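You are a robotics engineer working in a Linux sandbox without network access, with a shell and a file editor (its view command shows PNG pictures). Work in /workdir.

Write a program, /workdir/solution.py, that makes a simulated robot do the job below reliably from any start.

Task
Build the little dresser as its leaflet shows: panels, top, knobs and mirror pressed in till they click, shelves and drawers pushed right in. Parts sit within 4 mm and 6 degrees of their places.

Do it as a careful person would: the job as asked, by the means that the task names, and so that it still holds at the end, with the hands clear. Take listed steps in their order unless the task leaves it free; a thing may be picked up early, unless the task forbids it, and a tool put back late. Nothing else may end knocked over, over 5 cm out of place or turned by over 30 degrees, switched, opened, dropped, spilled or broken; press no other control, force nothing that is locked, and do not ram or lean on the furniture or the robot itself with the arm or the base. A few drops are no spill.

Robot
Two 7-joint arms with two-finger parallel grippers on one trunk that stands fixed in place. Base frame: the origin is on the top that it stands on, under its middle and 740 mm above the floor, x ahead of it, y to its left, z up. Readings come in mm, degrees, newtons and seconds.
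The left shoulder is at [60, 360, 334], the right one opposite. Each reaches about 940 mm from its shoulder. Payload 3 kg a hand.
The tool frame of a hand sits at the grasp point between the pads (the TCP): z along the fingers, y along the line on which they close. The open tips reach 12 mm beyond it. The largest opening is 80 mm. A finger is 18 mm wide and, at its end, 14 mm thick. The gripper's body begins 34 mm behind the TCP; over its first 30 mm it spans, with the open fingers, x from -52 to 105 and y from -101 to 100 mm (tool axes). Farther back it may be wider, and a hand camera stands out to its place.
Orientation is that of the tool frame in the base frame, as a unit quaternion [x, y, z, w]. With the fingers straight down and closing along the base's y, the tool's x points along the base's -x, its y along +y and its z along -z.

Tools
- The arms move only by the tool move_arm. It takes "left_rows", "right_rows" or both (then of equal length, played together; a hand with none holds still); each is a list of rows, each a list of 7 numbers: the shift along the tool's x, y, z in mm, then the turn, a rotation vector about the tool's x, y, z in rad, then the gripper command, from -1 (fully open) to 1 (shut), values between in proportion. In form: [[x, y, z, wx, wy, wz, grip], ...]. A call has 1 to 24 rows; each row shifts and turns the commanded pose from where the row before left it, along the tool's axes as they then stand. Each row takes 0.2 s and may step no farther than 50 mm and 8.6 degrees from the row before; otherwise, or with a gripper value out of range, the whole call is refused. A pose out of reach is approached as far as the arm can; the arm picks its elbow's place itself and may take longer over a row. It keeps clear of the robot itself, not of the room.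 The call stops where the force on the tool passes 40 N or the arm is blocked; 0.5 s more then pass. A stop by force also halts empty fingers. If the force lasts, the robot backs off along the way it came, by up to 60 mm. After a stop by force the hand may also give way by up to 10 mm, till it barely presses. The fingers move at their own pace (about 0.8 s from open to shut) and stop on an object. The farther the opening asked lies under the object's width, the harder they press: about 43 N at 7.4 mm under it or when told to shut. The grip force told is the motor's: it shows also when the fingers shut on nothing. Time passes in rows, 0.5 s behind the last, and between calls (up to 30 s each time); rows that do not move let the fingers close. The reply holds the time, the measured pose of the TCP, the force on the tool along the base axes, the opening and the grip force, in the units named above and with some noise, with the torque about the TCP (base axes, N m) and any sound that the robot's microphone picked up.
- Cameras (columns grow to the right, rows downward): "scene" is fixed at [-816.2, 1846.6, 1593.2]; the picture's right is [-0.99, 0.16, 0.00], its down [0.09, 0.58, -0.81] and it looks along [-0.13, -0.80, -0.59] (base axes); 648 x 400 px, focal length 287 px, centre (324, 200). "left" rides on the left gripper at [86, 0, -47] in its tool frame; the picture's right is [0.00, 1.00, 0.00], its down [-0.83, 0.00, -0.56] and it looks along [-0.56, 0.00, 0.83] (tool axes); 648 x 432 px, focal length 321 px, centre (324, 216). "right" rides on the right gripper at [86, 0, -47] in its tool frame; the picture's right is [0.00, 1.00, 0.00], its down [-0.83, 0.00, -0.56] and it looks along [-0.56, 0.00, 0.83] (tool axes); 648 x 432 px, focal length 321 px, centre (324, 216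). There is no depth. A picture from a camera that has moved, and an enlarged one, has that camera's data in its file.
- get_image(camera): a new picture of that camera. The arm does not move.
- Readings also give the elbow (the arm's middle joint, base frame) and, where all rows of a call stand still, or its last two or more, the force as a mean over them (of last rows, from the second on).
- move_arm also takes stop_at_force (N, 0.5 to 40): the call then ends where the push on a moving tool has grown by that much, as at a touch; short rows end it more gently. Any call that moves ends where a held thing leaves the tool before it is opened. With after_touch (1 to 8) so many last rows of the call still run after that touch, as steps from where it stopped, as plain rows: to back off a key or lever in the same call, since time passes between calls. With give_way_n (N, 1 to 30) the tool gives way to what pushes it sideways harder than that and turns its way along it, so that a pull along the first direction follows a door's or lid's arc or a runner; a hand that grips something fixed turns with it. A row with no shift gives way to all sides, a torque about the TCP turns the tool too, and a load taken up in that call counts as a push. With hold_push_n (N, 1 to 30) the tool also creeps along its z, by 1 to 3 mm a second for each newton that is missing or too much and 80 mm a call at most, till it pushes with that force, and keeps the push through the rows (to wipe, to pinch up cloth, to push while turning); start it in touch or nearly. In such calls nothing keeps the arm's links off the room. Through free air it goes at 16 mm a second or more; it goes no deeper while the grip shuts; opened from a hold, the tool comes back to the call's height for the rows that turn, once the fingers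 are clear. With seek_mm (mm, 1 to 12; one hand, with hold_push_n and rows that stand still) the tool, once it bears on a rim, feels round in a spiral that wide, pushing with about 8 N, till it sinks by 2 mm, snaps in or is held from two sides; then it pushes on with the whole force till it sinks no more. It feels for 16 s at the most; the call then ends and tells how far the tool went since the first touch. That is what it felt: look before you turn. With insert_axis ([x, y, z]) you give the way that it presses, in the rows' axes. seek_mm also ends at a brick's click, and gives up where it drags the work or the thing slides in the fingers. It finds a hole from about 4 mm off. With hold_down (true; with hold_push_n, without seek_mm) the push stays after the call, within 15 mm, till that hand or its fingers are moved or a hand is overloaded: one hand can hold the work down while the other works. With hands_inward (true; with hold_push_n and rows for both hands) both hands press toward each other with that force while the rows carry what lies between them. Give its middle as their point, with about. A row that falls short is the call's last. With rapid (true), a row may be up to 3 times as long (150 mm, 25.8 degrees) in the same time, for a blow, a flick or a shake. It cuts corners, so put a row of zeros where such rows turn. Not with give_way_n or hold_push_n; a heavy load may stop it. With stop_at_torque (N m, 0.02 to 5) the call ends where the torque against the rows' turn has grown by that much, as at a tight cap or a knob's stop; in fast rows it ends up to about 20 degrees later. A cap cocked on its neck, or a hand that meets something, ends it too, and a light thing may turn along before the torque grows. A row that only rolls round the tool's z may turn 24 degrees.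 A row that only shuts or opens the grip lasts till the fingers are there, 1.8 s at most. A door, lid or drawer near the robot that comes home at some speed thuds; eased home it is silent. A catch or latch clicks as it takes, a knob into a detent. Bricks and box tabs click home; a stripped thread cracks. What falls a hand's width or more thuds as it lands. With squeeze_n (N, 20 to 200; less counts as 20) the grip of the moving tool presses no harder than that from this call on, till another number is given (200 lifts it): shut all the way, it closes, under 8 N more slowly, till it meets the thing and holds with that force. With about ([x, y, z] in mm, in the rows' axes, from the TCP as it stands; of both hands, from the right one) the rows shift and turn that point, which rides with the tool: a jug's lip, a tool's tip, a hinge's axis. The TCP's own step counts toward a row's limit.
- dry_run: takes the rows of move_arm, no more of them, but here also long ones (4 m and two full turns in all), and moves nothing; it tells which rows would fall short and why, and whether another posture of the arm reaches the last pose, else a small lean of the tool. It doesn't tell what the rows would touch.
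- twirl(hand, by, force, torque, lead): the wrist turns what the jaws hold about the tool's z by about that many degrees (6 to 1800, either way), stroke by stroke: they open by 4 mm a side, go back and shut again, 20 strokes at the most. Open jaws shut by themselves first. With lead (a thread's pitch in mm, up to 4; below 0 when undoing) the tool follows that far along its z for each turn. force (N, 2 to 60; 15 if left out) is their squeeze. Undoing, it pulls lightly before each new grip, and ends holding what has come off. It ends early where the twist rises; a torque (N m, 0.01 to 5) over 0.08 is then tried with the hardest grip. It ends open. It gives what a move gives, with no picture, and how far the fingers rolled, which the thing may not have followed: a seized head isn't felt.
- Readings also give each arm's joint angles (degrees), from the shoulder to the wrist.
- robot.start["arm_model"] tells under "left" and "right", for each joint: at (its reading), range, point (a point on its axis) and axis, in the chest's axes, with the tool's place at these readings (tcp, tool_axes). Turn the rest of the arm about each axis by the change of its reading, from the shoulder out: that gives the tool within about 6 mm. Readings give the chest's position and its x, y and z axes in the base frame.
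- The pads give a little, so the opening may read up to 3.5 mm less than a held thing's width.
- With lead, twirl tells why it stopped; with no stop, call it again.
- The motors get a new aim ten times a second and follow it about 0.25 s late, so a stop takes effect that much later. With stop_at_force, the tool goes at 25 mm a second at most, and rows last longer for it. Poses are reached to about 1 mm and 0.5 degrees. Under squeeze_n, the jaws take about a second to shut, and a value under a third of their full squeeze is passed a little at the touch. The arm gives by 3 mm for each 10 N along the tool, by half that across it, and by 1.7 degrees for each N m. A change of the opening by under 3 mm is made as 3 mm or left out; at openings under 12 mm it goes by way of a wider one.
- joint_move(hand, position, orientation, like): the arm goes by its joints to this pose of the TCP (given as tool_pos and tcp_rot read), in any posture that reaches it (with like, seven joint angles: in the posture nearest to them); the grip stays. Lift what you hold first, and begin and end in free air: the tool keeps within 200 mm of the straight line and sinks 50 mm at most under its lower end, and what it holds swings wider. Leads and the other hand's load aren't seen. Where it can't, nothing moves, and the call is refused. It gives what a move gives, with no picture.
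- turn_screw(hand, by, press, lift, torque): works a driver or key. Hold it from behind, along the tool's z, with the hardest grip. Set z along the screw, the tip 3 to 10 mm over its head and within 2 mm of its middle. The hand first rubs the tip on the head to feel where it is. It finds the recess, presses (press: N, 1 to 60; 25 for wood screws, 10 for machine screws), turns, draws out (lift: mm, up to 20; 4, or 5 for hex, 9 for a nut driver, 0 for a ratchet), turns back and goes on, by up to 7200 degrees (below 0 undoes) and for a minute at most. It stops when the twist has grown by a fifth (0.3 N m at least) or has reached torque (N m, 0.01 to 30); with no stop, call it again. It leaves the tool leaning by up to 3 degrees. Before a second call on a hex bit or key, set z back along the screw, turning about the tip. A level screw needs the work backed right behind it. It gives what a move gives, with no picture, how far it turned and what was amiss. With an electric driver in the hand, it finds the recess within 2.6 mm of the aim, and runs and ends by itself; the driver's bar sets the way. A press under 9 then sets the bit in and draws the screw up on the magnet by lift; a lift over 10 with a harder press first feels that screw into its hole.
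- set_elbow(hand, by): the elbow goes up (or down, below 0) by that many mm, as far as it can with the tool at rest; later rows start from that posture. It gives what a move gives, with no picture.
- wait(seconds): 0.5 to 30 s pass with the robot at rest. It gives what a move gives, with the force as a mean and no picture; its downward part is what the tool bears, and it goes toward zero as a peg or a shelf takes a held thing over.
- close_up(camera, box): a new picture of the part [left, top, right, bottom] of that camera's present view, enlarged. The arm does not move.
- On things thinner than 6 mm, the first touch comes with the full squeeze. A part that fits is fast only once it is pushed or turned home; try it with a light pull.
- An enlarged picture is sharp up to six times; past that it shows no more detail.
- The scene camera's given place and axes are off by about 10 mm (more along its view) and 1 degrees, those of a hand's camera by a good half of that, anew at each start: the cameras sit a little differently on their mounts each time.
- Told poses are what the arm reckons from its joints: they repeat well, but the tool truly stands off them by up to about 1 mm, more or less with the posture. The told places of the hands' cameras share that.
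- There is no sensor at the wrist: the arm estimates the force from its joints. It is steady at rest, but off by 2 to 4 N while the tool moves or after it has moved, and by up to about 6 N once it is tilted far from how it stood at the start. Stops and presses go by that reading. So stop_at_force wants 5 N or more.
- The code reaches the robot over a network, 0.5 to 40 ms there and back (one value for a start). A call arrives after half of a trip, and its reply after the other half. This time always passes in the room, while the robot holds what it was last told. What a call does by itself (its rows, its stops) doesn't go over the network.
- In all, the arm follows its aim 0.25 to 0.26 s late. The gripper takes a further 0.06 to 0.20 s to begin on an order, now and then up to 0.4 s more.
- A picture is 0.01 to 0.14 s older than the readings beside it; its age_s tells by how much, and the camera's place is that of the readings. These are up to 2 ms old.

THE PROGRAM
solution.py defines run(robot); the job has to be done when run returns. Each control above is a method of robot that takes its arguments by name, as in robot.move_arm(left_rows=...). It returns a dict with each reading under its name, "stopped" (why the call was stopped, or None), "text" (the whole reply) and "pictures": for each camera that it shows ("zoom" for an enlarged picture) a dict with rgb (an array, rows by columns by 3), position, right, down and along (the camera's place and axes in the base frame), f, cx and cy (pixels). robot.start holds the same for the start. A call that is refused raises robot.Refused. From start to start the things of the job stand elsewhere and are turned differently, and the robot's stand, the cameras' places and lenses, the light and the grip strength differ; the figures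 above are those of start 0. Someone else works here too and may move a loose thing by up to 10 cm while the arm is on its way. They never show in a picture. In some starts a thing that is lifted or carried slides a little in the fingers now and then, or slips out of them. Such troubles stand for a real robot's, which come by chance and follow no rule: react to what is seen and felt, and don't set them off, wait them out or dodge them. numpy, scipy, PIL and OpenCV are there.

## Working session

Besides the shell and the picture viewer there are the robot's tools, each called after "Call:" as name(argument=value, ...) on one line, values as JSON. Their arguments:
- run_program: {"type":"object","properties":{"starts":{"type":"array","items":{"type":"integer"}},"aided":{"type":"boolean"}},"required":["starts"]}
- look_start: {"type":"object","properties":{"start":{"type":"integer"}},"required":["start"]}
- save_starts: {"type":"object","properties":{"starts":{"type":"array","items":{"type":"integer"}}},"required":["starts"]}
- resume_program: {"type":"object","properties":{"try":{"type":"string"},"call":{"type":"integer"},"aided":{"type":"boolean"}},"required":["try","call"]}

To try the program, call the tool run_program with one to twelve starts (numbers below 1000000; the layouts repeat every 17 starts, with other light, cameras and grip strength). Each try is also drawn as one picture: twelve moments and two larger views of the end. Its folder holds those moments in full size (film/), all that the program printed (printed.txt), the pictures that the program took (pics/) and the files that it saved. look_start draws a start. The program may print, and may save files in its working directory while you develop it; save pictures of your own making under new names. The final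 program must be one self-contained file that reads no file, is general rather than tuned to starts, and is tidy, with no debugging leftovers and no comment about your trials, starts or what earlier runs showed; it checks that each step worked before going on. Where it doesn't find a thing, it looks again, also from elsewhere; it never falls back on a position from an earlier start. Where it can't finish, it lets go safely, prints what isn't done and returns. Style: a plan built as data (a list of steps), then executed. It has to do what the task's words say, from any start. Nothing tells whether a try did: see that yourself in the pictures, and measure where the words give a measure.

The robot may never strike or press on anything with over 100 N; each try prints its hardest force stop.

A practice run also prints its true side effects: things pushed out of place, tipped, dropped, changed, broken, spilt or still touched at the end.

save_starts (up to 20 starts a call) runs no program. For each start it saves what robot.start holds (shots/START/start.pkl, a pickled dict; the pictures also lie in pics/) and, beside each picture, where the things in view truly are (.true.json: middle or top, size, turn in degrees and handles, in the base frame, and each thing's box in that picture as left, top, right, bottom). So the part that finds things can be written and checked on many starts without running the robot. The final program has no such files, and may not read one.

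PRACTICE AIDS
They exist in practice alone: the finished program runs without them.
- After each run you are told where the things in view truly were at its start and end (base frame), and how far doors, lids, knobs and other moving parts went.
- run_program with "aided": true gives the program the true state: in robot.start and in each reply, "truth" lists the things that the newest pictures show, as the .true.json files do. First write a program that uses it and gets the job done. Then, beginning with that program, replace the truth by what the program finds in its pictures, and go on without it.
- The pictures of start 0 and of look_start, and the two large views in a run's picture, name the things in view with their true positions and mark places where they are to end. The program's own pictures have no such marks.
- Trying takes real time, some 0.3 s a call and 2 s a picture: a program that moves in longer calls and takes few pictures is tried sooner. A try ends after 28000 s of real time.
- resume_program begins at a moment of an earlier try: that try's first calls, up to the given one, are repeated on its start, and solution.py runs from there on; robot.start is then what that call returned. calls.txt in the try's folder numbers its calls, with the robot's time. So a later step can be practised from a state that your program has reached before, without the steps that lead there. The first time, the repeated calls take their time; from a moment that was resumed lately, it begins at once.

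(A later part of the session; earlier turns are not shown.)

View /workdir/runs/089_start119/film.png

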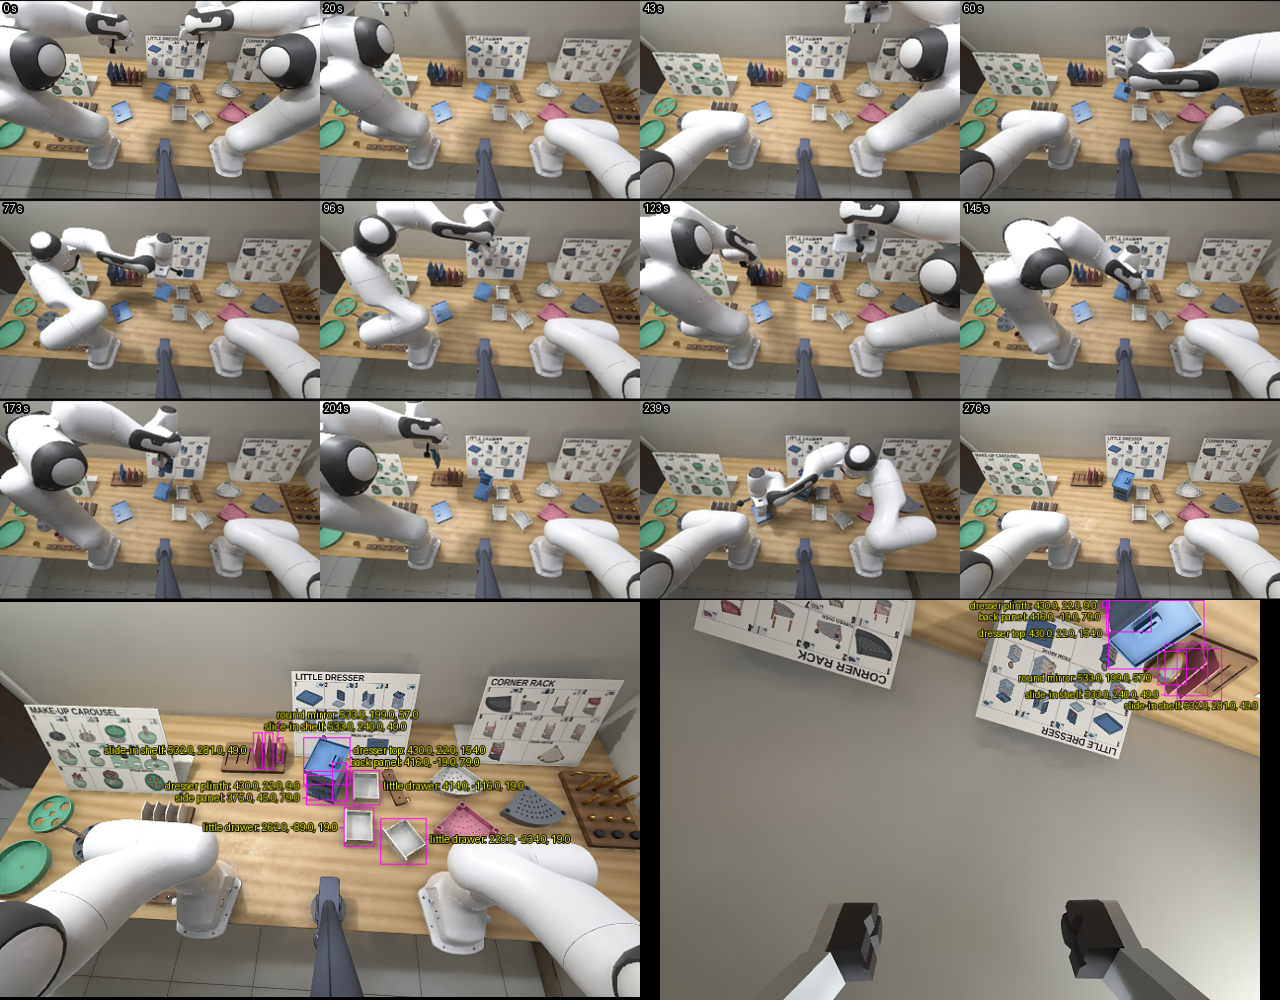

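```bash
cd /workdir && sed -n 100,525p src/job.py
```

```text
         "mirror": Kind(MIRROR_GRIPS, SPARE_MIRROR_GRIPS, 12, 80, (0, 180), True),
         "knob block": Kind(BLOCK_GRIPS, [], 0, 0, (), False)}


def tipped(angle):
    """The dresser tipped about the lower edge of its back. Where it leans too far to wedge, that edge slides forward to save room."""
    return shift(y=np.interp(angle, (60, 90), (54, -54))) @ turn("x", -angle) @ shift(y=-54)


def leaning(T):
    """By how many degrees the dresser is tipped back."""
    return np.degrees(np.arctan2(-T[2, 1], T[2, 2] + abs(T[2, 0])))


def tipping(start, end):
    """The dresser's poses while it is tipped from one angle to another, as a function of the first."""
    return lambda T: [shift(z=1.5 * (a != end)) @ T @ inv(tipped(start)) @ tipped(a) for a in np.linspace(start, end, 10)[1:]]


def lifting(height):
    return lambda T: [shift(z=height) @ T]


FLAT_SHELF, UPRIGHT_SHELF = shift(y=44, z=2) @ turn("x", 90), shift(y=42)
BACKSTOPS = [turn("z", a) @ shift(x, -half - 44) for a, half, places in ((90, 66, (0, -35, 35, -70, 70)), (0, 118, (0,))) for x in places]
PRY_GRIPS = [Grip(inv(FLAT_SHELF) @ shift(y=-49, z=2.1) @ turn("x", 5) @ shift(y=24, z=12) @ DOWN @ turn("z", flip), 0, 48, 0, None) for flip in (0, 180)]


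def prying(T):
    """How a fingertip moves that raises a flat shelf by one edge, as shifts of its pose T. It keeps pressing the other edge on a backstop that yields."""
    degrees = np.linspace(0, 89.3, 20)
    a, foot, radius = np.radians(degrees), np.interp(degrees, (0, 60), (94.5, 98)), np.interp(degrees, (50, 70), (88, 86.5))
    shifts = zip(foot - radius * np.cos(a) - 2 * np.sin(a), radius * np.sin(a) + 2 * np.cos(a) - 2)
    return [T @ inv(FLAT_SHELF) @ shift(0, y, z) @ FLAT_SHELF for y, z in shifts]


def footing(part):
    """The place on the table under the middle of a part."""
    return level(part.T @ shift(*part.shape.middle))


def edge_on(part, grip):
    """Whether a grip is on the faces of a plate, so that the hand's camera sees only its edge."""
    return part.name in PLATES and grip.width < 10


def sagging(T):
    """How a part may have slid down between the pads of a hand at T, in the tool's axes."""
    return [shift(*far * T[2, :3] * (-1, 0, -1)) for far in (10, 20, 29)]


def handy(T, spot):
    """Whether a hand may come to a spot pointing so: down to the table, or at least level to a seat."""
    return T[2, 2] < (-0.2 if spot.seat is None else 0.05)


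class Planner(Scout):
    """Chooses hands, grips and places."""

    def __init__(self, robot):
        super().__init__(robot)
        self.grips, self.failures, self.homes, self.visited, self.latest, self.origin = {}, [], {}, [], None, None

    @property
    def tilting(self):
        """Whether a hand has the dresser in a grip for tipping it."""
        return self.dresser.parent in self.hands and any(self.grips[self.dresser.parent].T is grip.T for grip in TIP_GRIPS)

    @contextmanager
    def supposing(self, part, T, parent=None):
        was = part.local, part.parent
        part.put(T, parent)
        try:
            yield
        finally:
            part.local, part.parent = was

    def load(self, part, grip):
        return [(shape, inv(grip.T) @ T) for shape, T in self.room.riders(part)]

    def lift(self, part):
        return lifting(70 if part.root is part and not (part.astray and part.name in PLATES) else 155)

    def pick_way(self, part, grip, motion):
        """Tool poses: for the last look, at the grip, and on with the part."""
        return [part.T @ grip.T @ shift(z=-90)] + [T @ grip.T for T in [part.T] + motion(part.T)]

    def lead(self, part, spot, height):
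        """The part's pose at a height over its spot. A side keeps off the back panel till it is nearly down."""
        T = spot.T if spot.seat is None else self.dresser.T @ spot.seat
        return shift(*(-6 * (part.name == "side" and height > 12) * self.dresser.T[:3, 1])) @ shift(z=height) @ T

    def place_way(self, part, grip, spot):
        """Tool poses: over the spot, where the fingers let go, and away."""
        heights = (70, 0) if spot.seat is None else (KINDS[part.name].clear, grip.short)
        way = [self.lead(part, spot, height) @ grip.T for height in heights]
        return way + [way[-1] @ shift(z=-70)]

    def pickup(self, hand, part, grip, motion, lets_go=False):
        """The option of taking a part with this hand and grip, if there is one."""
        way = self.pick_way(part, grip, motion)
        way += [way[-1] @ shift(z=-105)] * lets_go
        if min(T[2, 3] + 20 for T in way) < 0 or way[0][2, 2] > -0.2:
            return None
        spare = hand.fits(way[:2], grip.opening, [part.root])
        spare = spare > 0 and min(spare, hand.fits(way[1:], grip.opening, [part.root], skip=[part]))
        postures = spare > 0 and hand.postures(way, self.load(part, grip), [part] * lets_go)
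        return Option(grip.cost + postures[0][0] + 1 / (spare + 1), hand, grip, postures, None) if postures else None

    def placing(self, pick, part, spot):
        """The option pick, continued to a spot, if that can be done."""
        way, load = self.place_way(part, pick.grip, spot), self.load(part, pick.grip)
        if not handy(way[0], spot):
            return None
        near = [] if spot.seat is None else [self.dresser]
        spare = pick.hand.fits(way[:2], pick.grip.opening, near, load, [part])
        spare = spare > 0 and min(spare, pick.hand.fits(way[1:], pick.grip.opening, near, skip=[part]))
        postures = spare > 0 and pick.hand.postures(way, load, [part])
        return pick._replace(cost=pick.cost + postures[0][0] + spot.cost + 1 / (spare + 1), spot=spot) if postures else None

    def grips_of(self, part):
        """The grips on a part, the cheapest first. The dresser is taken by its top or, without that, by its back."""
        if part is not self.dresser:
            return self.ranked(KINDS[part.name].grips + KINDS[part.name].spare * part.astray, part)
        fitted = {thing.name: thing.local for thing in self.room.things if thing.parent is part and thing.fitted}
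        name, grips = ("top", boss_grips()) if "top" in fitted else ("back", PANEL_GRIPS)
        return self.ranked([grip._replace(T=fitted[name] @ grip.T, short=None) for grip in grips if name in fitted], part)

    def ranked(self, grips, part):
        """The grips by their cost, which is raised where one like it has just failed on this part."""
        misses = lambda grip: sum(thing is part and np.abs(untwist(inv(T) @ grip.T)).max() < 14 for thing, T in self.failures)
        return sorted((grip._replace(cost=grip.cost + 4 * misses(grip)) for grip in grips), key=lambda grip: grip.cost)

    def takeable(self, part):
        return any(self.picks(part, self.grips_of(part)))

    def picks(self, part, grips):
        """The ways of taking a part, or the one in which it is held."""
        if part.parent in self.hands:
            return [Option(0, part.parent, self.grips[part.parent]._replace(T=inv(part.local)), None, None)]
        return filter(None, (self.pickup(hand, part, grip, self.lift(part)) for grip in grips for hand in self.hands))

    def transfer(self, part, spots, enough=99):
        """The best option of getting a part to one of the spots in one grip; the search ends with enough spots that will do."""
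        found, picks = [], None
        for spot in spots:
            if picks is None:
                ending = spot.T if spot.seat is None else self.dresser.T @ spot.seat
                grips = [grip for grip in self.grips_of(part) if handy(ending @ grip.T, spot) and (spot.seat is None or grip.short is not None)]
                picks = self.picks(part, grips)
            picks, these = itertools.tee(picks)
            options, tried = [], 0
            for tried, pick in enumerate(itertools.islice(these, 12), 1):
                if pick.grip.cost + spot.cost + 3.5 > min((option.cost for option in found + options), default=np.inf):
                    break
                if spot.seat is None or pick.grip.short is not None:
                    options += filter(None, [self.placing(pick, part, spot)])
            if options and spot.check():
                found.append(min(options, key=lambda option: option.cost))
            if len(found) >= enough or not tried:
                break
        return min(found, key=lambda option: option.cost, default=None)

    def seats(self, name, seat):
        """The spots in which a part may fill a seat. A knob's is wherever its drawer has settled."""
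        holes = [drawer.local @ shift(y=18.5) for drawer in self.all("drawer") if drawer.fitted and name == "knob"]
        seat = next((hole for hole in holes if apart(hole, seat) < 8), seat)
        return [Spot(None, seat @ turn("z", a)) for a in KINDS[name].turns]

    def free_spots(self, part, rest, outline, rating, check):
        """Spots where a part may be set down as rest has it, with bare table under the points outline; the best rated first."""
        x, y, yaw = np.mgrid[40:620:20, -560:960:20, 0:360:15].reshape(3, -1)
        ground, spare = self.room.ground([part, *self.hands]), np.full(len(x), 45.0)
        c, s = np.cos(np.radians(yaw)), np.sin(np.radians(yaw))
        for u, v in outline:
            spare = np.minimum(spare, ground(np.c_[x + c * u - s * v, y + s * u + c * v, 0 * c]))
            x, y, yaw, c, s, spare = (values[spare > 7] for values in (x, y, yaw, c, s, spare))
        places = np.tile(HERE, (len(x), 1, 1))
        places[:, :2] = np.transpose([[c, -s, 0 * c, x], [s, c, 0 * c, y]], (2, 0, 1))
        costs = rating(places @ rest) + 25 / spare if len(x) else spare
        for _ in range(60):
            if not np.isfinite(costs).any():
                return
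            k = costs.argmin()
            yield Spot(places[k] @ rest, None, costs[k], lambda T=places[k] @ rest: self.holds_with(part, T, check))
            costs[(np.hypot(x - x[k], y - y[k]) < 45) & (np.abs((yaw - yaw[k] + 180) % 360 - 180) < 25)] += 3
            costs[k] = np.inf

    def holds_with(self, part, T, check):
        with self.supposing(part, T):
            return bool(check())

    def remoteness(self, places, best):
        """How awkward places are for the arms: far from the best distance to either base, or close to one."""
        distances = np.array([np.linalg.norm(places - hand.arm.points[0, :2], axis=1) for hand in self.hands])
        return (((distances - best) / 130) ** 2).min(0) + (300 - distances.min(0)).clip(0) / 30

    def stages(self, part, rest, check, tumbles=False):
        """Spots where a part can be set down to be gripped anew; with room to fall over if it tumbles."""
        def rating(places):
            away = lambda T: np.linalg.norm((places - T)[:, :2, 3], axis=1)
            futile = (away(part.T) < 35) & (np.abs(places - part.T)[:, :3, :3].max((1, 2)) < 0.35) & (part.parent is None)
            return self.remoteness(places[:, :2, 3], 520) + away(part.T) / 300 + away(self.dresser.T) / 400 \
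                + 10 * futile + sum(3 * (away(T) < 80) for T in self.visited)
        outline = apply(rest, self.room.whole(part).skin(25))[:, :2]
        if tumbles:
            outline = outline.mean(0) + max(part.shape.half.max() + 15, 35) * np.mgrid[-1:1:7j, -1:1:7j].reshape(2, -1).T
        return self.free_spots(part, rest, np.unique(outline.round(-1), axis=0), rating, check)

    def push_option(self, part):
        """The best way to set the closed fingertips on a part."""
        head = (0, 18.5 * (part.name == "drawer"), 12 if part.name == "top" else self.room.whole(part).boxes[:, 1, 2].max())
        grips = pinches(np.add(head, (0, 0, 14)), (0, 90), [0], 0, 0)
        if KINDS[part.name].clicks and self.room.need:
            grips += pinches(np.add(head, (0, 0, 16.7)), [0], (-25, 25, -40, 40), 0, 0)
        options = list(filter(None, (self.pickup(hand, part, grip, lambda T: []) for hand in self.hands for grip in grips)))
        if not options:
            raise Cramped(f"no hand gets at the {part.name}")
        return min(options, key=lambda option: option.cost)

    def tip_option(self, motion):
        options = [self.pickup(hand, self.dresser, grip, motion, True) for hand in self.hands for grip in self.ranked(TIP_GRIPS, self.dresser)]
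        return min(filter(None, options), key=lambda option: option.cost, default=None)

    def sites(self):
        """Spots where the dresser can be laid on its back, with all its seats in reach."""
        def rating(places):
            way = [tipped(a) @ TIP_GRIPS[0].T for a in range(0, 91, 15)]
            way = [way[0] @ shift(z=-90), *way, way[-1] @ shift(z=-90)]
            middles = (places @ tipped(90) @ shift(z=80))[:, :2, 3]
            return self.remoteness(middles, 480) + np.min([hand.screen(places, way, 58, [self.dresser]) for hand in self.hands], 0)
        outline = list(itertools.product(np.linspace(-68, 68, 6), np.linspace(-56, 120, 9)))
        return self.free_spots(self.dresser, HERE, outline, rating, self.workable)

    def workable(self):
        """Whether the dresser can be laid down where it stands, and be filled there."""
        arc = [self.dresser.T @ tipped(a) for a in (0, 30, 60, 70, 80, 90)]
        if self.room.gap(placed(arc, skin_balls(self.room.riders(self.dresser), 20)), self.room.bodies([self.dresser]), lift=50).min() < 6:
            return False
        if arc[0][2, 2] < 0.99 or not self.tip_option(tipping(0, 90)):
            return False
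        with self.supposing(self.dresser, arc[-1]):
            near = [part for part in self.loose("shelf") + self.loose("drawer") if apart(part.T, arc[-1] @ shift(z=80)) < 300]
            return all(map(self.takeable, near)) and self.fillable()

    def fillable(self):
        return all(self.reachable(step.part, step.seat) for step in FILLING if self.loose(step.part))

    def loose(self, name):
        return [part for part in self.all(name) if not part.fitted]

    def reachable(self, name, seat):
        """Whether some hand can put a part of this kind into a seat, even one that it had to take lying down."""
        part = self.loose(name)[0]
        if name == "shelf":
            return self.transfer(part, self.seats(name, seat), 1)
        picks = [Option(0, hand, grip, None, None) for grip in KINDS[name].grips if grip.short for hand in self.hands]
        return any(self.placing(pick, part, spot) for pick in picks for spot in self.seats(name, seat))

    def next_move(self, part, seat):
        """The option that seats a part or, failing that, brings it a step nearer to that."""
        seating = lambda enough=1: self.transfer(part, self.seats(part.name, seat), enough)
        raising = lambda enough=1: self.transfer(part, self.stages(part, STANDING_DRAWER, seating), enough)
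        aslant = lambda: any(self.picks(part, [grip for grip in self.grips_of(part) if 0.5 < -grip.T[2, 2] < 0.9]))
        if part.name == "drawer":
            return seating(99) or raising(2) or self.transfer(part, self.stages(part, LYING_DRAWER, aslant), 2)
        flat = shift(z=part.shape.half[1]) @ turn("x", np.copysign(90, part.T[2, 1])) @ shift(*-part.shape.middle)
        rest = {"top": HERE, "knob": shift(z=2.5 * (part.parent in self.hands)) @ LYING_KNOB}.get(part.name, flat if part.astray and part.name != "shelf" else None)
        return seating(99) or rest is not None and self.transfer(part, self.stages(part, rest, seating), 1)

    def unloading(self, part):
        """The option of leaving a part on the table anyhow, to be taken anew from where it then lies. A plate is made to fall flat."""
        for pick in itertools.islice(self.picks(part, self.grips_of(part)), 6):
            for tilt in (35, 20) if edge_on(part, pick.grip) else (0, 20):
                rest = turn("x", tilt) @ DOWN @ inv(pick.grip.T)
                corners = apply(rest, part.shape.boxes.reshape(-1, 3))
                for spot in self.stages(part, shift(*-corners.mean(0)[:2], -corners[:, 2].min()) @ rest, lambda: True, True):
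                    option = self.placing(pick, part, spot._replace(tumbles=True))
                    if option:
                        return option

    def detours(self, part, goal):
        """Places by way of which the footing of a part gets to goal, with the part clear of all else; the most direct first."""
        start, rng, bodies = footing(part), np.random.default_rng(0), self.room.bodies([part])
        outline = skin_balls([(shape, inv(start) @ part.T @ T) for shape, T in self.room.riders(part)], 15)
        for spread in range(160):
            via = shift(*rng.normal(0, spread, 2)) @ start @ turn("z", rng.normal(0, spread))
            spare = self.room.gap(placed(trace([start, via, goal], 8, 6), outline), bodies, lift=50)
            if spare.min() >= min(3, spare[0] - 1):
                yield via

    def skimming(self, option, part):
        """The option and the motion for carrying a thing to its spot just off the table, where that will do."""
        if option.spot.seat is None and not part.parent and min(part.T[2, 2], option.spot.T[2, 2]) > 0.999 and part.T[2, 3] < 2:
            start, goal = footing(part), level(option.spot.T @ inv(part.T) @ footing(part))
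            for via in itertools.islice(self.detours(part, goal), 12):
                motion = lambda T: [shift(z=12) @ place @ inv(start) @ T for place in trace([start, via, goal], 30, 8)]
                pick = self.pickup(option.hand, part, option.grip, motion, True)
                if pick:
                    return pick, motion
        return None, None

    def sliding(self, part, goal):
        """An option and its motion for sliding a flat shelf along till its footing is at goal."""
        start, face = footing(part), turn("x", 90 * np.sign(part.T[2, 1])) @ shift(z=-44)
        grips = [grip for y in (0, -22, 22) for grip in pinches((0, y, 15), [90], [0], 0, 76, rest=face)]
        grips += [grip for x in (0, -25, 25) for grip in pinches((x, 0, 15), [0], [0], 0, 52, rest=face)]
        for via in itertools.islice(self.detours(part, goal), 4):
            motion = lambda T: [place @ inv(start) @ T for place in (via, goal)]
            option = next(filter(None, (self.pickup(hand, part, grip, motion, True) for grip in grips for hand in self.hands)), None)
            if option:
                return option, motion
        return None, None

    def touches(self, part, points, headings, lean, back=None):
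        """Grips with the closed fingertips all but on a part: they aim at the points, and come along their own axis or from the direction back."""
        for point, heading, roll in itertools.product(points, headings, (0, 180, 90, 270)):
            tool = shift(*point) @ turn("z", heading) @ turn("y", lean) @ shift(z=12) @ DOWN @ turn("z", roll)
            tools = [shift(*k * (-tool[:3, 2] if back is None else back)) @ tool for k in range(0, 110, 2)]
            gaps = self.room.gap(placed(tools, finger_balls(0)), [(part.shape, part.T)], False)
            if gaps.min() < 0 and gaps[-1] > 3:
                yield Grip(inv(part.T) @ tools[np.flatnonzero(gaps <= 3)[-1] + 1], 0, 0, 0, None)

    def drags(self, part):
        """Where there is room to press the closed fingertips on the face of a lying plate, the most central first."""
        if part.name not in PLATES or abs(part.T[2, 1]) < 0.8:
            return []
        offsets = sorted(itertools.product((0, -0.6, 0.6), [0], (0, -0.6, 0.6)), key=np.linalg.norm)
        points = apply(part.T, part.shape.middle + part.shape.half * offsets)
        grips = itertools.chain(self.touches(part, points, (0, 30, 60), 0), self.touches(part, points, range(0, 360, 30), 25))
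        return list(itertools.islice((grip for grip in grips if self.hands[0].fits(self.pick_way(part, grip, lambda T: []), 0, [part]) > 0), 100))

    def escapes(self, part):
        """Straight shifts of a part, the best first: to where it can be taken, or else to where it has room and has not been."""
        ground, bodies, skin = self.room.ground([part, *self.hands]), self.room.bodies([part]), skin_balls([(part.shape, part.T)], 15)
        here, lying, ways = footing(part), bedded(part.shape, part.T, 35, 60), []
        for heading, far in itertools.product(range(0, 360, 20), (50, 90, 140, 200, 270)):
            way = far * (here @ turn("z", heading))[:3, 0]
            spare = self.room.gap(placed([shift(*k * way) for k in np.linspace(0, 1, far // 8)], skin), bodies, lift=50)
            if spare.min() > min(spare[0], 0) - 8 and spare[-1] > min(spare[0], 3) and all(apart(shift(*way) @ here, T) > 45 for T in self.visited):
                takeable = self.holds_with(part, shift(*way) @ lying, lambda: spare[-1] > 3 and self.takeable(part))
                cost = self.remoteness((here[:3, 3] + way)[None, :2], 480)[0] - ground(skin[:, :3] + way).mean() / 4 + far / 100 - 20 * takeable
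                ways.append((cost, way))
        return [way for _, way in sorted(ways, key=lambda pair: pair[0])]

    def pushes(self, part, way):
        """Where the closed fingertips may be set against a part to push it along way."""
        middle, heading = apply(part.T, part.shape.middle), np.degrees(np.arctan2(way[1], way[0]))
        return [grip for rise, lean in itertools.product((-1, 15, -12), (0, -20))
                for grip in self.touches(part, [(*middle[:2], max(middle[2] + rise, 1 - lean / 5))], [heading], lean, -unit(way))]

    def shoving(self, part):
        """For getting a part out of a tight place: an option, its motion, and whether the fingertips drag the part or push it.

        A plate that lies on something is rather pushed, as dragging takes that along."""
        drags, ways = self.drags(part), self.escapes(part)
        tries = list(itertools.product(ways, (True, False)))
        if apply(part.T, part.shape.middle)[2] > 12:
            tries.sort(key=lambda pair: pair[1])
        for way, dragging in tries:
            motion = lambda T: [shift(*way) @ T]
            for grip, hand in itertools.product(drags if dragging else self.pushes(part, way), self.hands):
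                option = self.pickup(hand, part, grip, motion, True)
                if option:
                    return option, motion, dragging
        return None, None, False

    def pry_option(self, part):
        options = [self.pickup(hand, part, grip, prying, True) for hand in self.hands for grip in self.ranked(PRY_GRIPS, part)]
        return min(filter(None, options), key=lambda option: option.cost, default=None)

    def backstops(self, part):
        """The footings along the panel block at which a shelf can be stood up, first the near ones where that has not been tried."""
        block, ground = self.all("panel block")[0], self.room.ground([part, *self.hands])
        effort = lambda place: apart(place, footing(part)) + 100 * sum(apart(place, T) < 25 for T in self.visited)
        for place in sorted((block.T @ turn("z", a) @ T for a in (0, 180) for T in BACKSTOPS), key=effort):
            if ground(apply(place @ shift(y=-8) @ FLAT_SHELF, SHELF.skin(15))).min() > 3 \
                    and self.holds_with(part, place @ FLAT_SHELF, lambda: self.pry_option(part)) \
                    and self.holds_with(part, place @ UPRIGHT_SHELF, lambda: any(self.picks(part, SHELF_GRIPS))):
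                yield place

    def is_seated(self, part, seat):
        """Whether a part sticks in a seat, home or not."""
        offs = [untwist(inv(self.dresser.T @ spot.seat) @ part.T) for spot in self.seats(part.name, seat)]
        return any((np.abs(off) < (3, 7 if part.name == "drawer" else 3, KINDS[part.name].entry - 3, 7, 7, 16)).all() for off in offs)

    def asides(self, block, check):
        """Spots for a block that leave it near its first place."""
        places = [self.homes.get(block, block.T) @ shift(x, y) for x, y in ((-36, 0), (36, 0), (-25, -25), (25, 25), (-25, 25), (25, -25), (0, 0))]
        bare = lambda: self.room.gap(placed([block.T], skin_balls([(block.shape, HERE)], 8)), self.room.bodies([block]), lift=50)[0] > 2
        return [Spot(T, None, 0, lambda T=T: self.holds_with(block, T, lambda: bare() and check())) for T in places]

    def clearings(self, parts, seat):
        """(option, thing) for moving a thing that keeps the hands from one of the parts or from their seat."""
        if parts[0].parent in self.hands or not self.room.need:
            return
        block, dresser = self.all("knob block")[0], self.dresser
        hemmed = [part for part in parts if not self.takeable(part)]
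        checks = [lambda: self.transfer(parts[0], self.seats(parts[0].name, seat), 1)]
        for part in hemmed:
            if apart(part.T, block.T) < 150:
                yield self.transfer(block, self.asides(block, partial(self.takeable, part)), 1), block
            if apart(footing(part), dresser.T) < 220:
                checks.append(partial(self.takeable, part))
        for check in checks * int(dresser.T[2, 2] > 0.9):
            yield self.transfer(dresser, itertools.islice(self.stages(dresser, HERE, check), 20), 1), dresser

    def shunting(self, part):
        """An option and its motion for sliding the lying dresser away from a part, so that this can be taken."""
        dresser = self.dresser
        if leaning(dresser.T) < 45 or apart(footing(part), dresser.T @ shift(z=80)) > 250 or self.takeable(part):
            return None, None
        skin, bodies = skin_balls([(self.room.whole(dresser), dresser.T)], 15), self.room.bodies([dresser])
        for far, heading in itertools.product((50, 80, 120), range(0, 360, 30)):
            way = shift(*far * turn("z", heading)[:3, 0])
            spare, motion = self.room.gap(placed(trace([HERE, way], 8, 6), skin), bodies, lift=50), lambda T: [way @ T]
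            if spare.min() >= min(4, spare[0] - 1) \
                    and self.holds_with(dresser, way @ dresser.T, lambda: self.takeable(part) and self.tip_option(tipping(90, 0)) and self.fillable()):
                option = self.tip_option(motion)
                if option:
                    return option, motion
        return None, None


# ---------------------------------------------------------------- building
```

```bash
cd /workdir && sed -n 893,1084p src/job.py; cat off.py
```

```text
    # -- the steps

    def fit(self, name, seat):
        """Gets a loose part of this kind into its seat; if need be by way of places on the table, or after moving the dresser."""
        for _ in range(7):
            if any(part.fitted and apart(part.T, self.dresser.T @ seat) < 8 for part in self.all(name)):
                return
            for hand in self.hands:
                if hand.held and hand.held.name != name:
                    self.put_aside(hand.held)
            parts = [part for part in self.loose(name) if part.parent in self.hands]
            seated = [part for part in self.loose(name) if not parts and self.is_seated(part, seat)]
            if seated:
                seated[0].put(seated[0].T, self.dresser)
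                self.push_home(seated[0], seat)
                continue
            for part in self.loose(name):
                if name == "shelf" and part.astray and not part.parent:
                    part.put(min((part.T, part.T @ UPENDED_SHELF), key=lambda T: self.hardship(part, T)))
            parts = parts or sorted(self.loose(name), key=lambda part: (part is not self.latest, self.hardship(part, part.T)))
            moves = itertools.chain(((self.next_move(part, seat), part) for part in parts), self.clearings(parts, seat),
                                    ((self.unloading(part), part) for part in parts if self.room.need and (part.astray or part.parent in self.hands)))
            option, part = next((move for move in moves if move[0]), (None, None))
            strays = [part for part in parts if part.astray and not part.parent]
            remedies = [remedy for need, remedy in ((1, self.stand_up), (1, self.shunt), (2, self.shove)) if self.room.need >= need]
            if option:
                if part.name == "knob block":
                    self.homes.setdefault(part, part.T)
                self.carry(option, part)
            elif not any(remedy(part) for remedy in remedies for part in strays):
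                break
        raise Cramped(f"no grip gets the {name} to its place")

    def put_aside(self, thing):
        """Sets a thing down that was being moved out of the way."""
        spots = self.asides(thing, lambda: True) if thing in self.homes else self.stages(thing, HERE, lambda: True)
        option = self.transfer(thing, spots, 1)
        if not option:
            raise Cramped(f"there is no place for the {thing.name}")
        self.carry(option, thing)

    def hardship(self, part, T):
        """How hard a part is to take in the pose T."""
        with self.supposing(part, T, part.parent):
            return min((pick.cost for pick in itertools.islice(self.picks(part, self.grips_of(part)), 2)), default=np.inf)

    def make_room(self):
        """Stands the dresser where it can be laid down and filled. If it has fallen on its back and no hand can raise it, it stays so."""
        dresser = self.dresser
        if self.tilting or not dresser.parent and leaning(dresser.T) > 45 and self.tip_option(tipping(90, 0)):
            self.tip(0)
        if dresser.parent or leaning(dresser.T) < 45 and not self.workable():
            option = self.transfer(dresser, self.sites(), 2)
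            if not option:
                raise Cramped("there is no room to lay the dresser down")
            self.carry(option, dresser)

    def tip(self, end):
        """Tips the dresser to an angle, also from half way."""
        dresser = self.dresser
        if not self.tilting:
            if not dresser.parent and abs(leaning(dresser.T) - end) < 10:
                return
            if dresser.parent or end and self.room.need > 1 and not self.tip_option(tipping(leaning(dresser.T), end)):
                self.make_room()
            option = self.tip_option(tipping(leaning(dresser.T), end))
            if not option:
                raise Cramped("no hand can tip the dresser")
            self.grasp(option, dresser, tipping(leaning(dresser.T), end))
        hand = dresser.parent
        hand.move(*[T @ inv(dresser.local) for T in tipping(leaning(dresser.T), end)(dresser.T)], step=8, angle=5, stop_at_force=22)
        self.check_hold(hand)
        if abs(leaning(dresser.T) - end) > 7:
            hand.move(shift(z=2) @ hand.aim)
            raise Trouble("the dresser has caught while being tipped")
        dresser.put(level(dresser.T @ inv(tipped(end))) @ tipped(end))
        log("tipped", hand.read("ft_force"))
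        self.leave_dresser(hand)

    def leave_dresser(self, hand):
        self.let_go(hand, self.grips[hand].opening)
        corners = self.room.corners(self.dresser)
        self.measure(self.dresser, [self.overlook(corners.mean(0)[:2], 480).look(corners, 30)])

    def look_over(self):
        """Looks at the front of the standing dresser. A drawer that has slid out no longer counts as fitted."""
        dresser, corners = self.dresser, self.room.corners(self.dresser)
        bearings = np.degrees(np.arctan2(dresser.T[1, 1], dresser.T[0, 1])) + np.array([25, -25, 0, 50, -50])
        hand = next((hand for slope in (50, 68) for hand in self.nearest(dresser.T[:2, 3]) if hand.watch(corners.mean(0), bearings, [slope])), None)
        view = (hand or self.overlook(apply(dresser.T, (0, -130, 0))[:2], 480)).look(corners, 50)
        self.measure(dresser, [view])
        for drawer in sorted(self.all("drawer"), key=lambda drawer: -drawer.T[2, 3]):
            for knob in self.all("knob"):
                if apart(knob.T, drawer.T @ shift(y=18.5)) < 8:
                    knob.put(knob.T, drawer)
            if drawer.fitted:
                seat = min((dresser.T @ step.seat for step in FILLING if step.part == "drawer"), key=lambda T: apart(T, drawer.T))
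                drawer.put(seat @ shift(x=(inv(seat) @ drawer.T)[0, 3]), dresser)
            shape, others = self.room.whole(drawer), self.around(drawer)
            home, *out = [Fit(shape, drawer.T @ shift(z=z), [view], (0.6, 0.4, 0.6 + 2 * bool(z), 0.2, 0.3, 0.2), others) for z in (0, *range(6, 70, 6))]
            fit = max(out, key=lambda fit: fit.weight)
            log("front", home.score, home.weight, fit.score, fit.weight, untwist(inv(drawer.T) @ fit.T)[2])
            if drawer.parent and fit.score > 0.5 and fit.weight > home.weight + 0.08 and apart(fit.T, drawer.T) > 2.5:
                drawer.fitted = False
                drawer.put(fit.T, dresser)
            elif drawer.parent and home.score < 0.25 and not self.loose("drawer"):
                drawer.fitted = False
                drawer.put(drawer.T)
                raise Missing(drawer)

    def stand_clear(self):
        for hand in self.hands:
            if not hand.park():
                raise Unreachable(f"the {hand.name} arm does not get clear")

    # -- when something goes wrong

    def back_off(self):
        """Takes the hands away from whatever they are close to."""
        for hand in self.hands:
            hand.aim = hand.T
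            if hand.held:
                self.regard(hand)
            if hand.held is not self.dresser and hand.fits([hand.T] * 2, hand.opening, load=self.room.riders(hand), margin=25) < 0:
                hand.move(shift(z=70) @ hand.T if hand.held else hand.T @ shift(z=-70), step=15, stop_at_force=20)

    def attempt(self, step):
        """Does a step, and after a setback finds out how things stand and tries again. Tells whether it is done."""
        self.room.assume(0)
        lost = None
        for hand in self.hands:
            hand.barred.clear()
        for trial in range(18):
            try:
                if trial:
                    self.back_off()
                if lost:
                    self.find_again(lost.thing, *lost.places)
                    lost = None
                step.action(self)
                return True
            except (Trouble, self.robot.Refused) as trouble:
                print(f"{step.words}: {trouble}")
                log("TROUBLE", trouble)
                lost = trouble if isinstance(trouble, Missing) else lost
                if isinstance(trouble, Cramped):
                    if self.room.need > 3:
                        break
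                    self.room.assume(self.room.need + 1)
        return False

    def give_up(self):
        """Lowers whatever the hands hold till it rests, lets go and stands clear."""
        for hand in self.hands:
            part, hand.aim = hand.held, hand.T
            if part:
                with suppress(Trouble, self.robot.Refused):
                    option = self.unloading(part)
                    if option:
                        hand.enter(self.place_way(part, option.grip, option.spot))
                hand.move(shift(z=-self.room.corners(part)[:, 2].min() - 2) @ hand.aim, step=10, stop_at_force=8)
                part.put(part.T)
                with suppress(Trouble):
                    self.let_go(hand, self.grips[hand].opening)
        with suppress(Trouble, self.robot.Refused):
            self.back_off()
        with suppress(Trouble, self.robot.Refused):
            self.stand_clear()


Step = namedtuple("Step", "words action part seat", defaults=(None, None))
FLOORS = (18, 60.7, 102.7)


def fitting(words, part, seat):
    return Step(words, lambda builder: builder.fit(part, seat), part, seat)


FILLING = [Step("lay the dresser on its back", lambda builder: builder.tip(90)),
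           *[fitting(f"slide shelf {k + 1} in", "shelf", shift(0, 41, z) @ turn("x", 90)) for k, z in enumerate((58.9, 100.9))],
           *[fitting(f"push drawer {k + 1} in", "drawer", shift(0, -52, z + 0.5) @ turn("x", 90)) for k, z in enumerate(FLOORS)],
           *[fitting(f"press knob {k + 1} in", "knob", shift(0, -52, z + 18.8) @ turn("x", 90)) for k, z in enumerate(FLOORS)],
           Step("stand the dresser up", lambda builder: builder.tip(0)),
           Step("see that the drawers have stayed in", Builder.look_over)]
PLAN = [Step("find the kit", Builder.survey),
        fitting("press the back panel in", "back", shift(0, 44, 18)),
        *[fitting(f"press the {which} side in", "side", shift(x, -3, 18) @ turn("z", 90)) for which, x in (("left", -59), ("right", 59))],
        fitting("press the top on", "top", shift(z=140)),
        Step("stand the dresser where there is room", Builder.make_room),
        *FILLING,
        fitting("press the mirror in", "mirror", shift(0, 24, 168)),
        Step("stand clear", Builder.stand_clear)]
import pickle,time
exec(''.join(open(f'/workdir/src/{n}.py').read() for n in('head','kit','kin','edge','see','hand','stock','job'))+open('/workdir/x0.py').read()+open('/workdir/dbg.py').read())
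class Fake:
    class Refused(Exception): pass
    def __init__(s,n): s.start=pickle.load(open(f'/workdir/shots/{n}/start.pkl','rb'))
exec(open('/workdir/tw.py').read())
```

```bash
cd /workdir && cat dbg.py tw.py | head -80; grep -n "def assume" -A22 src/kin.py; grep -n "def screen" -A28 src/hand.py
```

```text
def draw(view,things,scale=1):
    im=cv2.resize(view.rgb[...,::-1].copy(),None,fx=scale,fy=scale,interpolation=cv2.INTER_CUBIC)
    for k,(shape,T) in enumerate(things):
        seen,px,n,J=outline(shape,T,view,[t for j,t in enumerate(things) if j!=k])
        for p in (px+0.5)*scale-0.5: cv2.circle(im,(int(round(p[0]*16)),int(round(p[1]*16))),14,(0,0,255),-1,cv2.LINE_AA,4)
    return im
def ortho(view,T,xr,yr,res=0.2):
    X,Y=np.meshgrid(np.arange(xr[0],xr[1],res),np.arange(yr[1],yr[0],-res))
    px=view.project(apply(T,np.stack([X,Y,0*X],-1))).astype(np.float32)
    return cv2.remap(view.rgb[...,::-1].copy(),px,None,cv2.INTER_CUBIC)
def scan(view,T,a,b,thr=0.3,wide=None):
    """edge positions along segment a->b (part frame), as coordinates"""
    a,b=np.array(a,float),np.array(b,float)
    n=int(np.linalg.norm(b-a)/0.05); P=np.linspace(a,b,n)
    offs=[np.zeros(3)] if wide is None else [s*np.array(wide) for s in np.linspace(-1,1,15)]
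    t=np.mean([cv2.remap(view.tone,view.project(apply(T,P+o))[None].astype(np.float32),None,cv2.INTER_CUBIC)[0] for o in offs],0)
    px=np.linalg.norm(np.diff(view.project(apply(T,P)),axis=0),axis=1).mean(); k=max(1,int(1/px))
    g=np.r_[np.zeros(k),np.linalg.norm(t[2*k:]-t[:-2*k],axis=1),np.zeros(k)]
    from scipy.signal import find_peaks
    pk=find_peaks(g,height=thr*0.1,prominence=thr*0.05)[0]; ax=np.abs(b-a).argmax()
    return [(round(float(P[i,ax]),2),round(float(g[i]),2)) for i in pk]
def tune(build,par,groups,spread=(1.5,1.5,1.5,.7,.7,.7),rounds=4,sig=2.0):
    """groups: list of (T, views, others). returns tuned parameters and poses"""
    names=list(par); x0=np.array([par[k] for k in names],float); x=x0.copy(); Ts=[g[0] for g in groups]
    for r in range(rounds):
        S=build(**dict(zip(names,x))); n=len(S.points)
        D=[]
        for i in range(len(x)):
            for e in (1e-3,-1e-3):
                P=build(**dict(zip(names,x+e*np.eye(len(x))[i]))).points
                if len(P)==n: D.append((P-S.points)/e); break
        D=np.array(D); rows=[]
        for gi,(g,T) in enumerate(zip(groups,Ts)):
            for v in g[1]:
                seen,px,nr,J=outline(S,T,v,g[2]); s,at=v.edges(px,nr,7); w=(4,2.5,1.5,1,1,1)[r]
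                m=s*np.exp(-.5*(at/w/1.5)**2); k=np.arange(len(seen)),m.argmax(1)
                Jp=np.array([((v.project(apply(T,S.points[seen]+0.01*d[seen]))-px)*nr).sum(1)*100 for d in D]).T
                Jg=np.zeros((len(seen),6*len(groups))); Jg[:,6*gi:6*gi+6]=J*np.array(spread)
                rows.append(np.c_[Jp*sig,Jg,at[k],m[k]])
        A=np.vstack(rows); J,gap,m=A[:,:-2],A[:,-2],A[:,-1]; st_=np.zeros(J.shape[1])
        for _ in range(5):
            ww=m/(1+((gap-J@st_)/w)**2); H=J.T@(J*ww[:,None])+np.eye(J.shape[1]); st_=np.linalg.solve(H,J.T@(ww*gap))
        x=x+sig*st_[:len(x)]; Ts=[T@twist(st_[len(x)+6*i:len(x)+6*i+6]*np.array(spread)) for i,T in enumerate(Ts)]
    sd=sig*np.sqrt(np.diag(inv(H)))[:len(x)]
    print(' '.join(f'{k}={a:.2f}±{b:.2f}' for k,a,b in zip(names,x,sd)),'score',round(m.mean(),2))
    return build(**dict(zip(names,x))),Ts
def why(h,poses,load=(),skip=()):
    arm,poses=h.arm,trace(poses,40,10)
    q,good=arm.solve(poses[-1],h.rng.uniform(arm.lo,arm.hi,(200,7)),40,0.3); q=q[good]
    way=[q[np.unique(np.rint(q/0.2),axis=0,return_index=True)[1]]]; n=[len(way[0])]
    for goal in poses[-2::-1]:
        if len(way[0]):
            q,good=arm.solve(goal,way[0],6); good&=(np.abs(q-way[0]).max(1)<0.5)&(arm.slack(q)>4); last=way[0]; way=[s[good] for s in [q]+way]; n.append(int(good.sum()))
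            if not good.any(): print('   died at',np.round(np.degrees(q[np.argmax(arm.slack(last))])))
    print(h.name,n)
    if len(way[0]):
        q,shape=np.concatenate(way),(len(way),-1); balls=np.concatenate(arm.links(q)[2:],1)
        print('   room',h.room.gap(balls,h.room.bodies([h,*skip])).reshape(shape).min(0)[:8],'own',h.elbow_room(q,skin_balls(load,40,10),h.neighbour(h.other.rest)).reshape(shape).min(0)[:8],'noload',h.elbow_room(q,np.empty((0,4)),h.neighbour(h.other.rest)).reshape(shape).min(0)[:8])
def getv(run,tag):
    import glob
    d=pickle.load(open(glob.glob(f'/workdir/runs/{run}/{tag}.pkl')[0],'rb')); v=View.__new__(View); v.__dict__.update(d)
    v.tone=cv2.GaussianBlur(np.log(v.rgb.astype(np.float32)+25),(0,0),0.8); bl=[]
    for b,T in d['blinds']: s=Shape(); s.boxes=b; bl.append((s,T))
    v.blinds=bl; return v
# room from truth (development only)
def truth_world(c,truth):
    W={}; cnt={}
    def add(n,s,T,par=None):
        W[n]=Thing(n,s,T,W.get(par)); c.room.things.append(W[n])
    g=lambda s:[t for t in truth if t['name']==s]
    P=lambda t,a=0:shift(*t['centre'][:2])@turn('z',t['yaw']+a)
    add('plinth',PLINTH,P(g('dresser plinth')[0])); add('top',TOP,P(g('dresser top')[0]))
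    b=g('back panel')[0]; add('block',PANEL_BLOCK,P(b)@shift(y=-102.5))
    add('back',BACK,shift(0,102.5,19),'block'); add('side0',SIDE,shift(0,61.5,19),'block'); add('side1',SIDE,shift(0,20.5,19),'block')
    add('mirror',MIRROR,shift(0,-102.5,19),'block'); add('shelf0',SHELF,shift(0,-20.5,5),'block'); add('shelf1',SHELF,shift(0,-61.5,5),'block')
    for k,t in enumerate(g('little drawer')): add(f'drawer{k}',DRAWER,P(t)@turn('x',90)@shift(z=44.35))
    add('kb',KNOB_BLOCK,P(g('knob block')[0]))
    for k,t in enumerate(g('drawer knob')): add(f'knob{k}',KNOB,P(t)@(shift(z=17) if t['tilt']<30 else shift(z=8)@turn('x',90)@shift(z=-3.6)))
    for k,t in enumerate(truth):
        if 'leaflet' in t['name']: add(f'leaflet{k}',LEAFLET,P(t))
144:    def assume(self, need):
145-        """Takes the clutter to be the taller the farther it is from the kit. need: how often there has been no room; then it is taken lower."""
146-        self.need = need
147-        height = np.clip(0.42 * self.remote - (0, 40, 40, 70, 110)[need], 33 if need else 70, 180) * (self.remote > 0)
148-        self.clutter = ndimage.distance_transform_edt(height[..., None] <= self.CELL * np.arange(self.CELLS[2]), self.CELL) - self.CELL
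149-
150-    def is_clutter(self, points):
151-        """Which points lie on clutter, by the wall, or off the part of the table that is charted."""
152-        off = ((points < self.CORNER) | (points > self.CORNER + self.CELL * np.array(self.CELLS) - (55, 0, 0))).any(1)
153-        return off | (self.gap(np.c_[points, np.zeros(len(points))][:, None], [], lift=50) < 3)
154-
155-    def bodies(self, skip=()):
156-        """(shape, pose) of all things that do not ride on one of skip."""
157-        return [(t.shape, t.T) for t in self.things if not any(t.rides_on(s) for s in skip)]
158-
159-    def riders(self, base):
160-        """(shape, pose in the frame of base) of all that rides on base, a thing or a hand."""
161-        back = inv(base.T)
162-        return [(t.shape, back @ t.T) for t in self.things if t.rides_on(base)]
163-
164-    def corners(self, base):
165-        """The corners of the box round a thing and what is fitted to it."""
166-        boxes = self.whole(base).boxes
199:    def screen(self, places, way, opening, skip):
200-        """For a way of the tool, given in each of the frames places: the cost of following it, or infinity."""
201-        ways, costs = places[:, None] @ np.array(way), np.full(len(places), np.inf)
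202-        balls, bodies, kept = np.vstack([HAND_BALLS, finger_balls(opening)[::3]]), self.room.bodies([self, *skip]), np.arange(len(places))
203-        kept = kept[(np.linalg.norm(ways[:, :, :3, 3] - 300 * ways[:, :, :3, 2] - self.arm.points[0], axis=2) < 800).all(1)]
204-        for k in np.argsort(ways[0, :, 2, 3]):
205-            kept = np.concatenate([some[self.room.gap(placed(ways[some, k], balls), bodies, lift=5) > 3] for some in np.array_split(kept, 8)])
206-        for k, cost, _ in self.follow(ways[kept], 4, skip=skip)[::-1] if len(kept) else []:
207-            costs[kept[k]] = cost
208-        return costs
209-
210-    # -- moves by the joints
211-
212-    def route(self, goal, margin):
213-        """Postures that lead to goal, with straight and free lines in joint space between them."""
214-        arm, ends = self.arm, np.array([self.q, goal])
215-        load, bodies, neighbour = skin_balls(self.room.riders(self), 30, 8), self.room.bodies([self]), self.neighbour(self.other.q)
216-
217-        def clearance(q):
218-            balls = np.concatenate(self.body(q, load)[1:], 1)
219-            spare = np.minimum(self.room.gap(balls, bodies), self.elbow_room(q, load, neighbour))
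220-            if self.held and self.held.name == "plinth":
221-                spare = np.minimum(spare, 1000 * ((arm.chain(q)[0] @ self.held.local)[:, 2, 2] - 0.88))
222-            return spare
223-
224-        def free(a, b):
225-            q = np.linspace(a, b, 2 + int(np.abs(b - a).max() / 0.035))
226-            eased = at_ends - 3 + 60 * np.abs(q[:, None] - ends).max(2)
227-            return (clearance(q) >= np.minimum(margin, eased.min(1))).all()
```

```bash
cd /workdir && cat t13.py; grep -n "def from_state" -A16 x0.py e1.py | head -40; grep -n "def plan_pic" -A3 x0.py dbg.py tw.py e1.py | head
```

```text
exec(open('off.py').read())
from mont import mont
import sys
ims=[]
for a in sys.argv[1:]:
    run,k=a.split(":")[:2]
    b=from_state(run,int(k),int(run.split('start')[1])%17); b.room.assume(2)
    part=[p for p in b.room.things if (p.astray or len(a.split(":"))>2) and not p.fitted and p.name!="plinth" and p.name in KINDS and (len(a.split(":"))<3 or p.name==a.split(":")[2])][0]
    c=footing(part)[:2,3]
    print(run,part.name,untwist(footing(part)).round()[[0,1,5]],part.T[2].round(2))
    best_picks(b,part,7)
    ims.append(plan_pic(b,None,extra=[(part.shape,part.T)],lim=((c[0]-220,c[0]+220),(c[1]-220,c[1]+220)),res=0.95))
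mont(ims,'pics/m1.png',3,1)
tw.py:41:def plan_pic(b,f='pics/m1.png',extra=(),lim=((-150,800),(-700,1000)),res=1.5):
tw.py-42-    W,H=int((lim[1][1]-lim[1][0])/res),int((lim[0][1]-lim[0][0])/res); im=np.full((H,W,3),235,np.uint8)
tw.py-43-    px=lambda p:np.c_[(lim[1][1]-p[:,1])/res,(lim[0][1]-p[:,0])/res].astype(np.int32)
tw.py-44-    for z,col in((2,(190,190,190)),(9,(150,150,150))):
```

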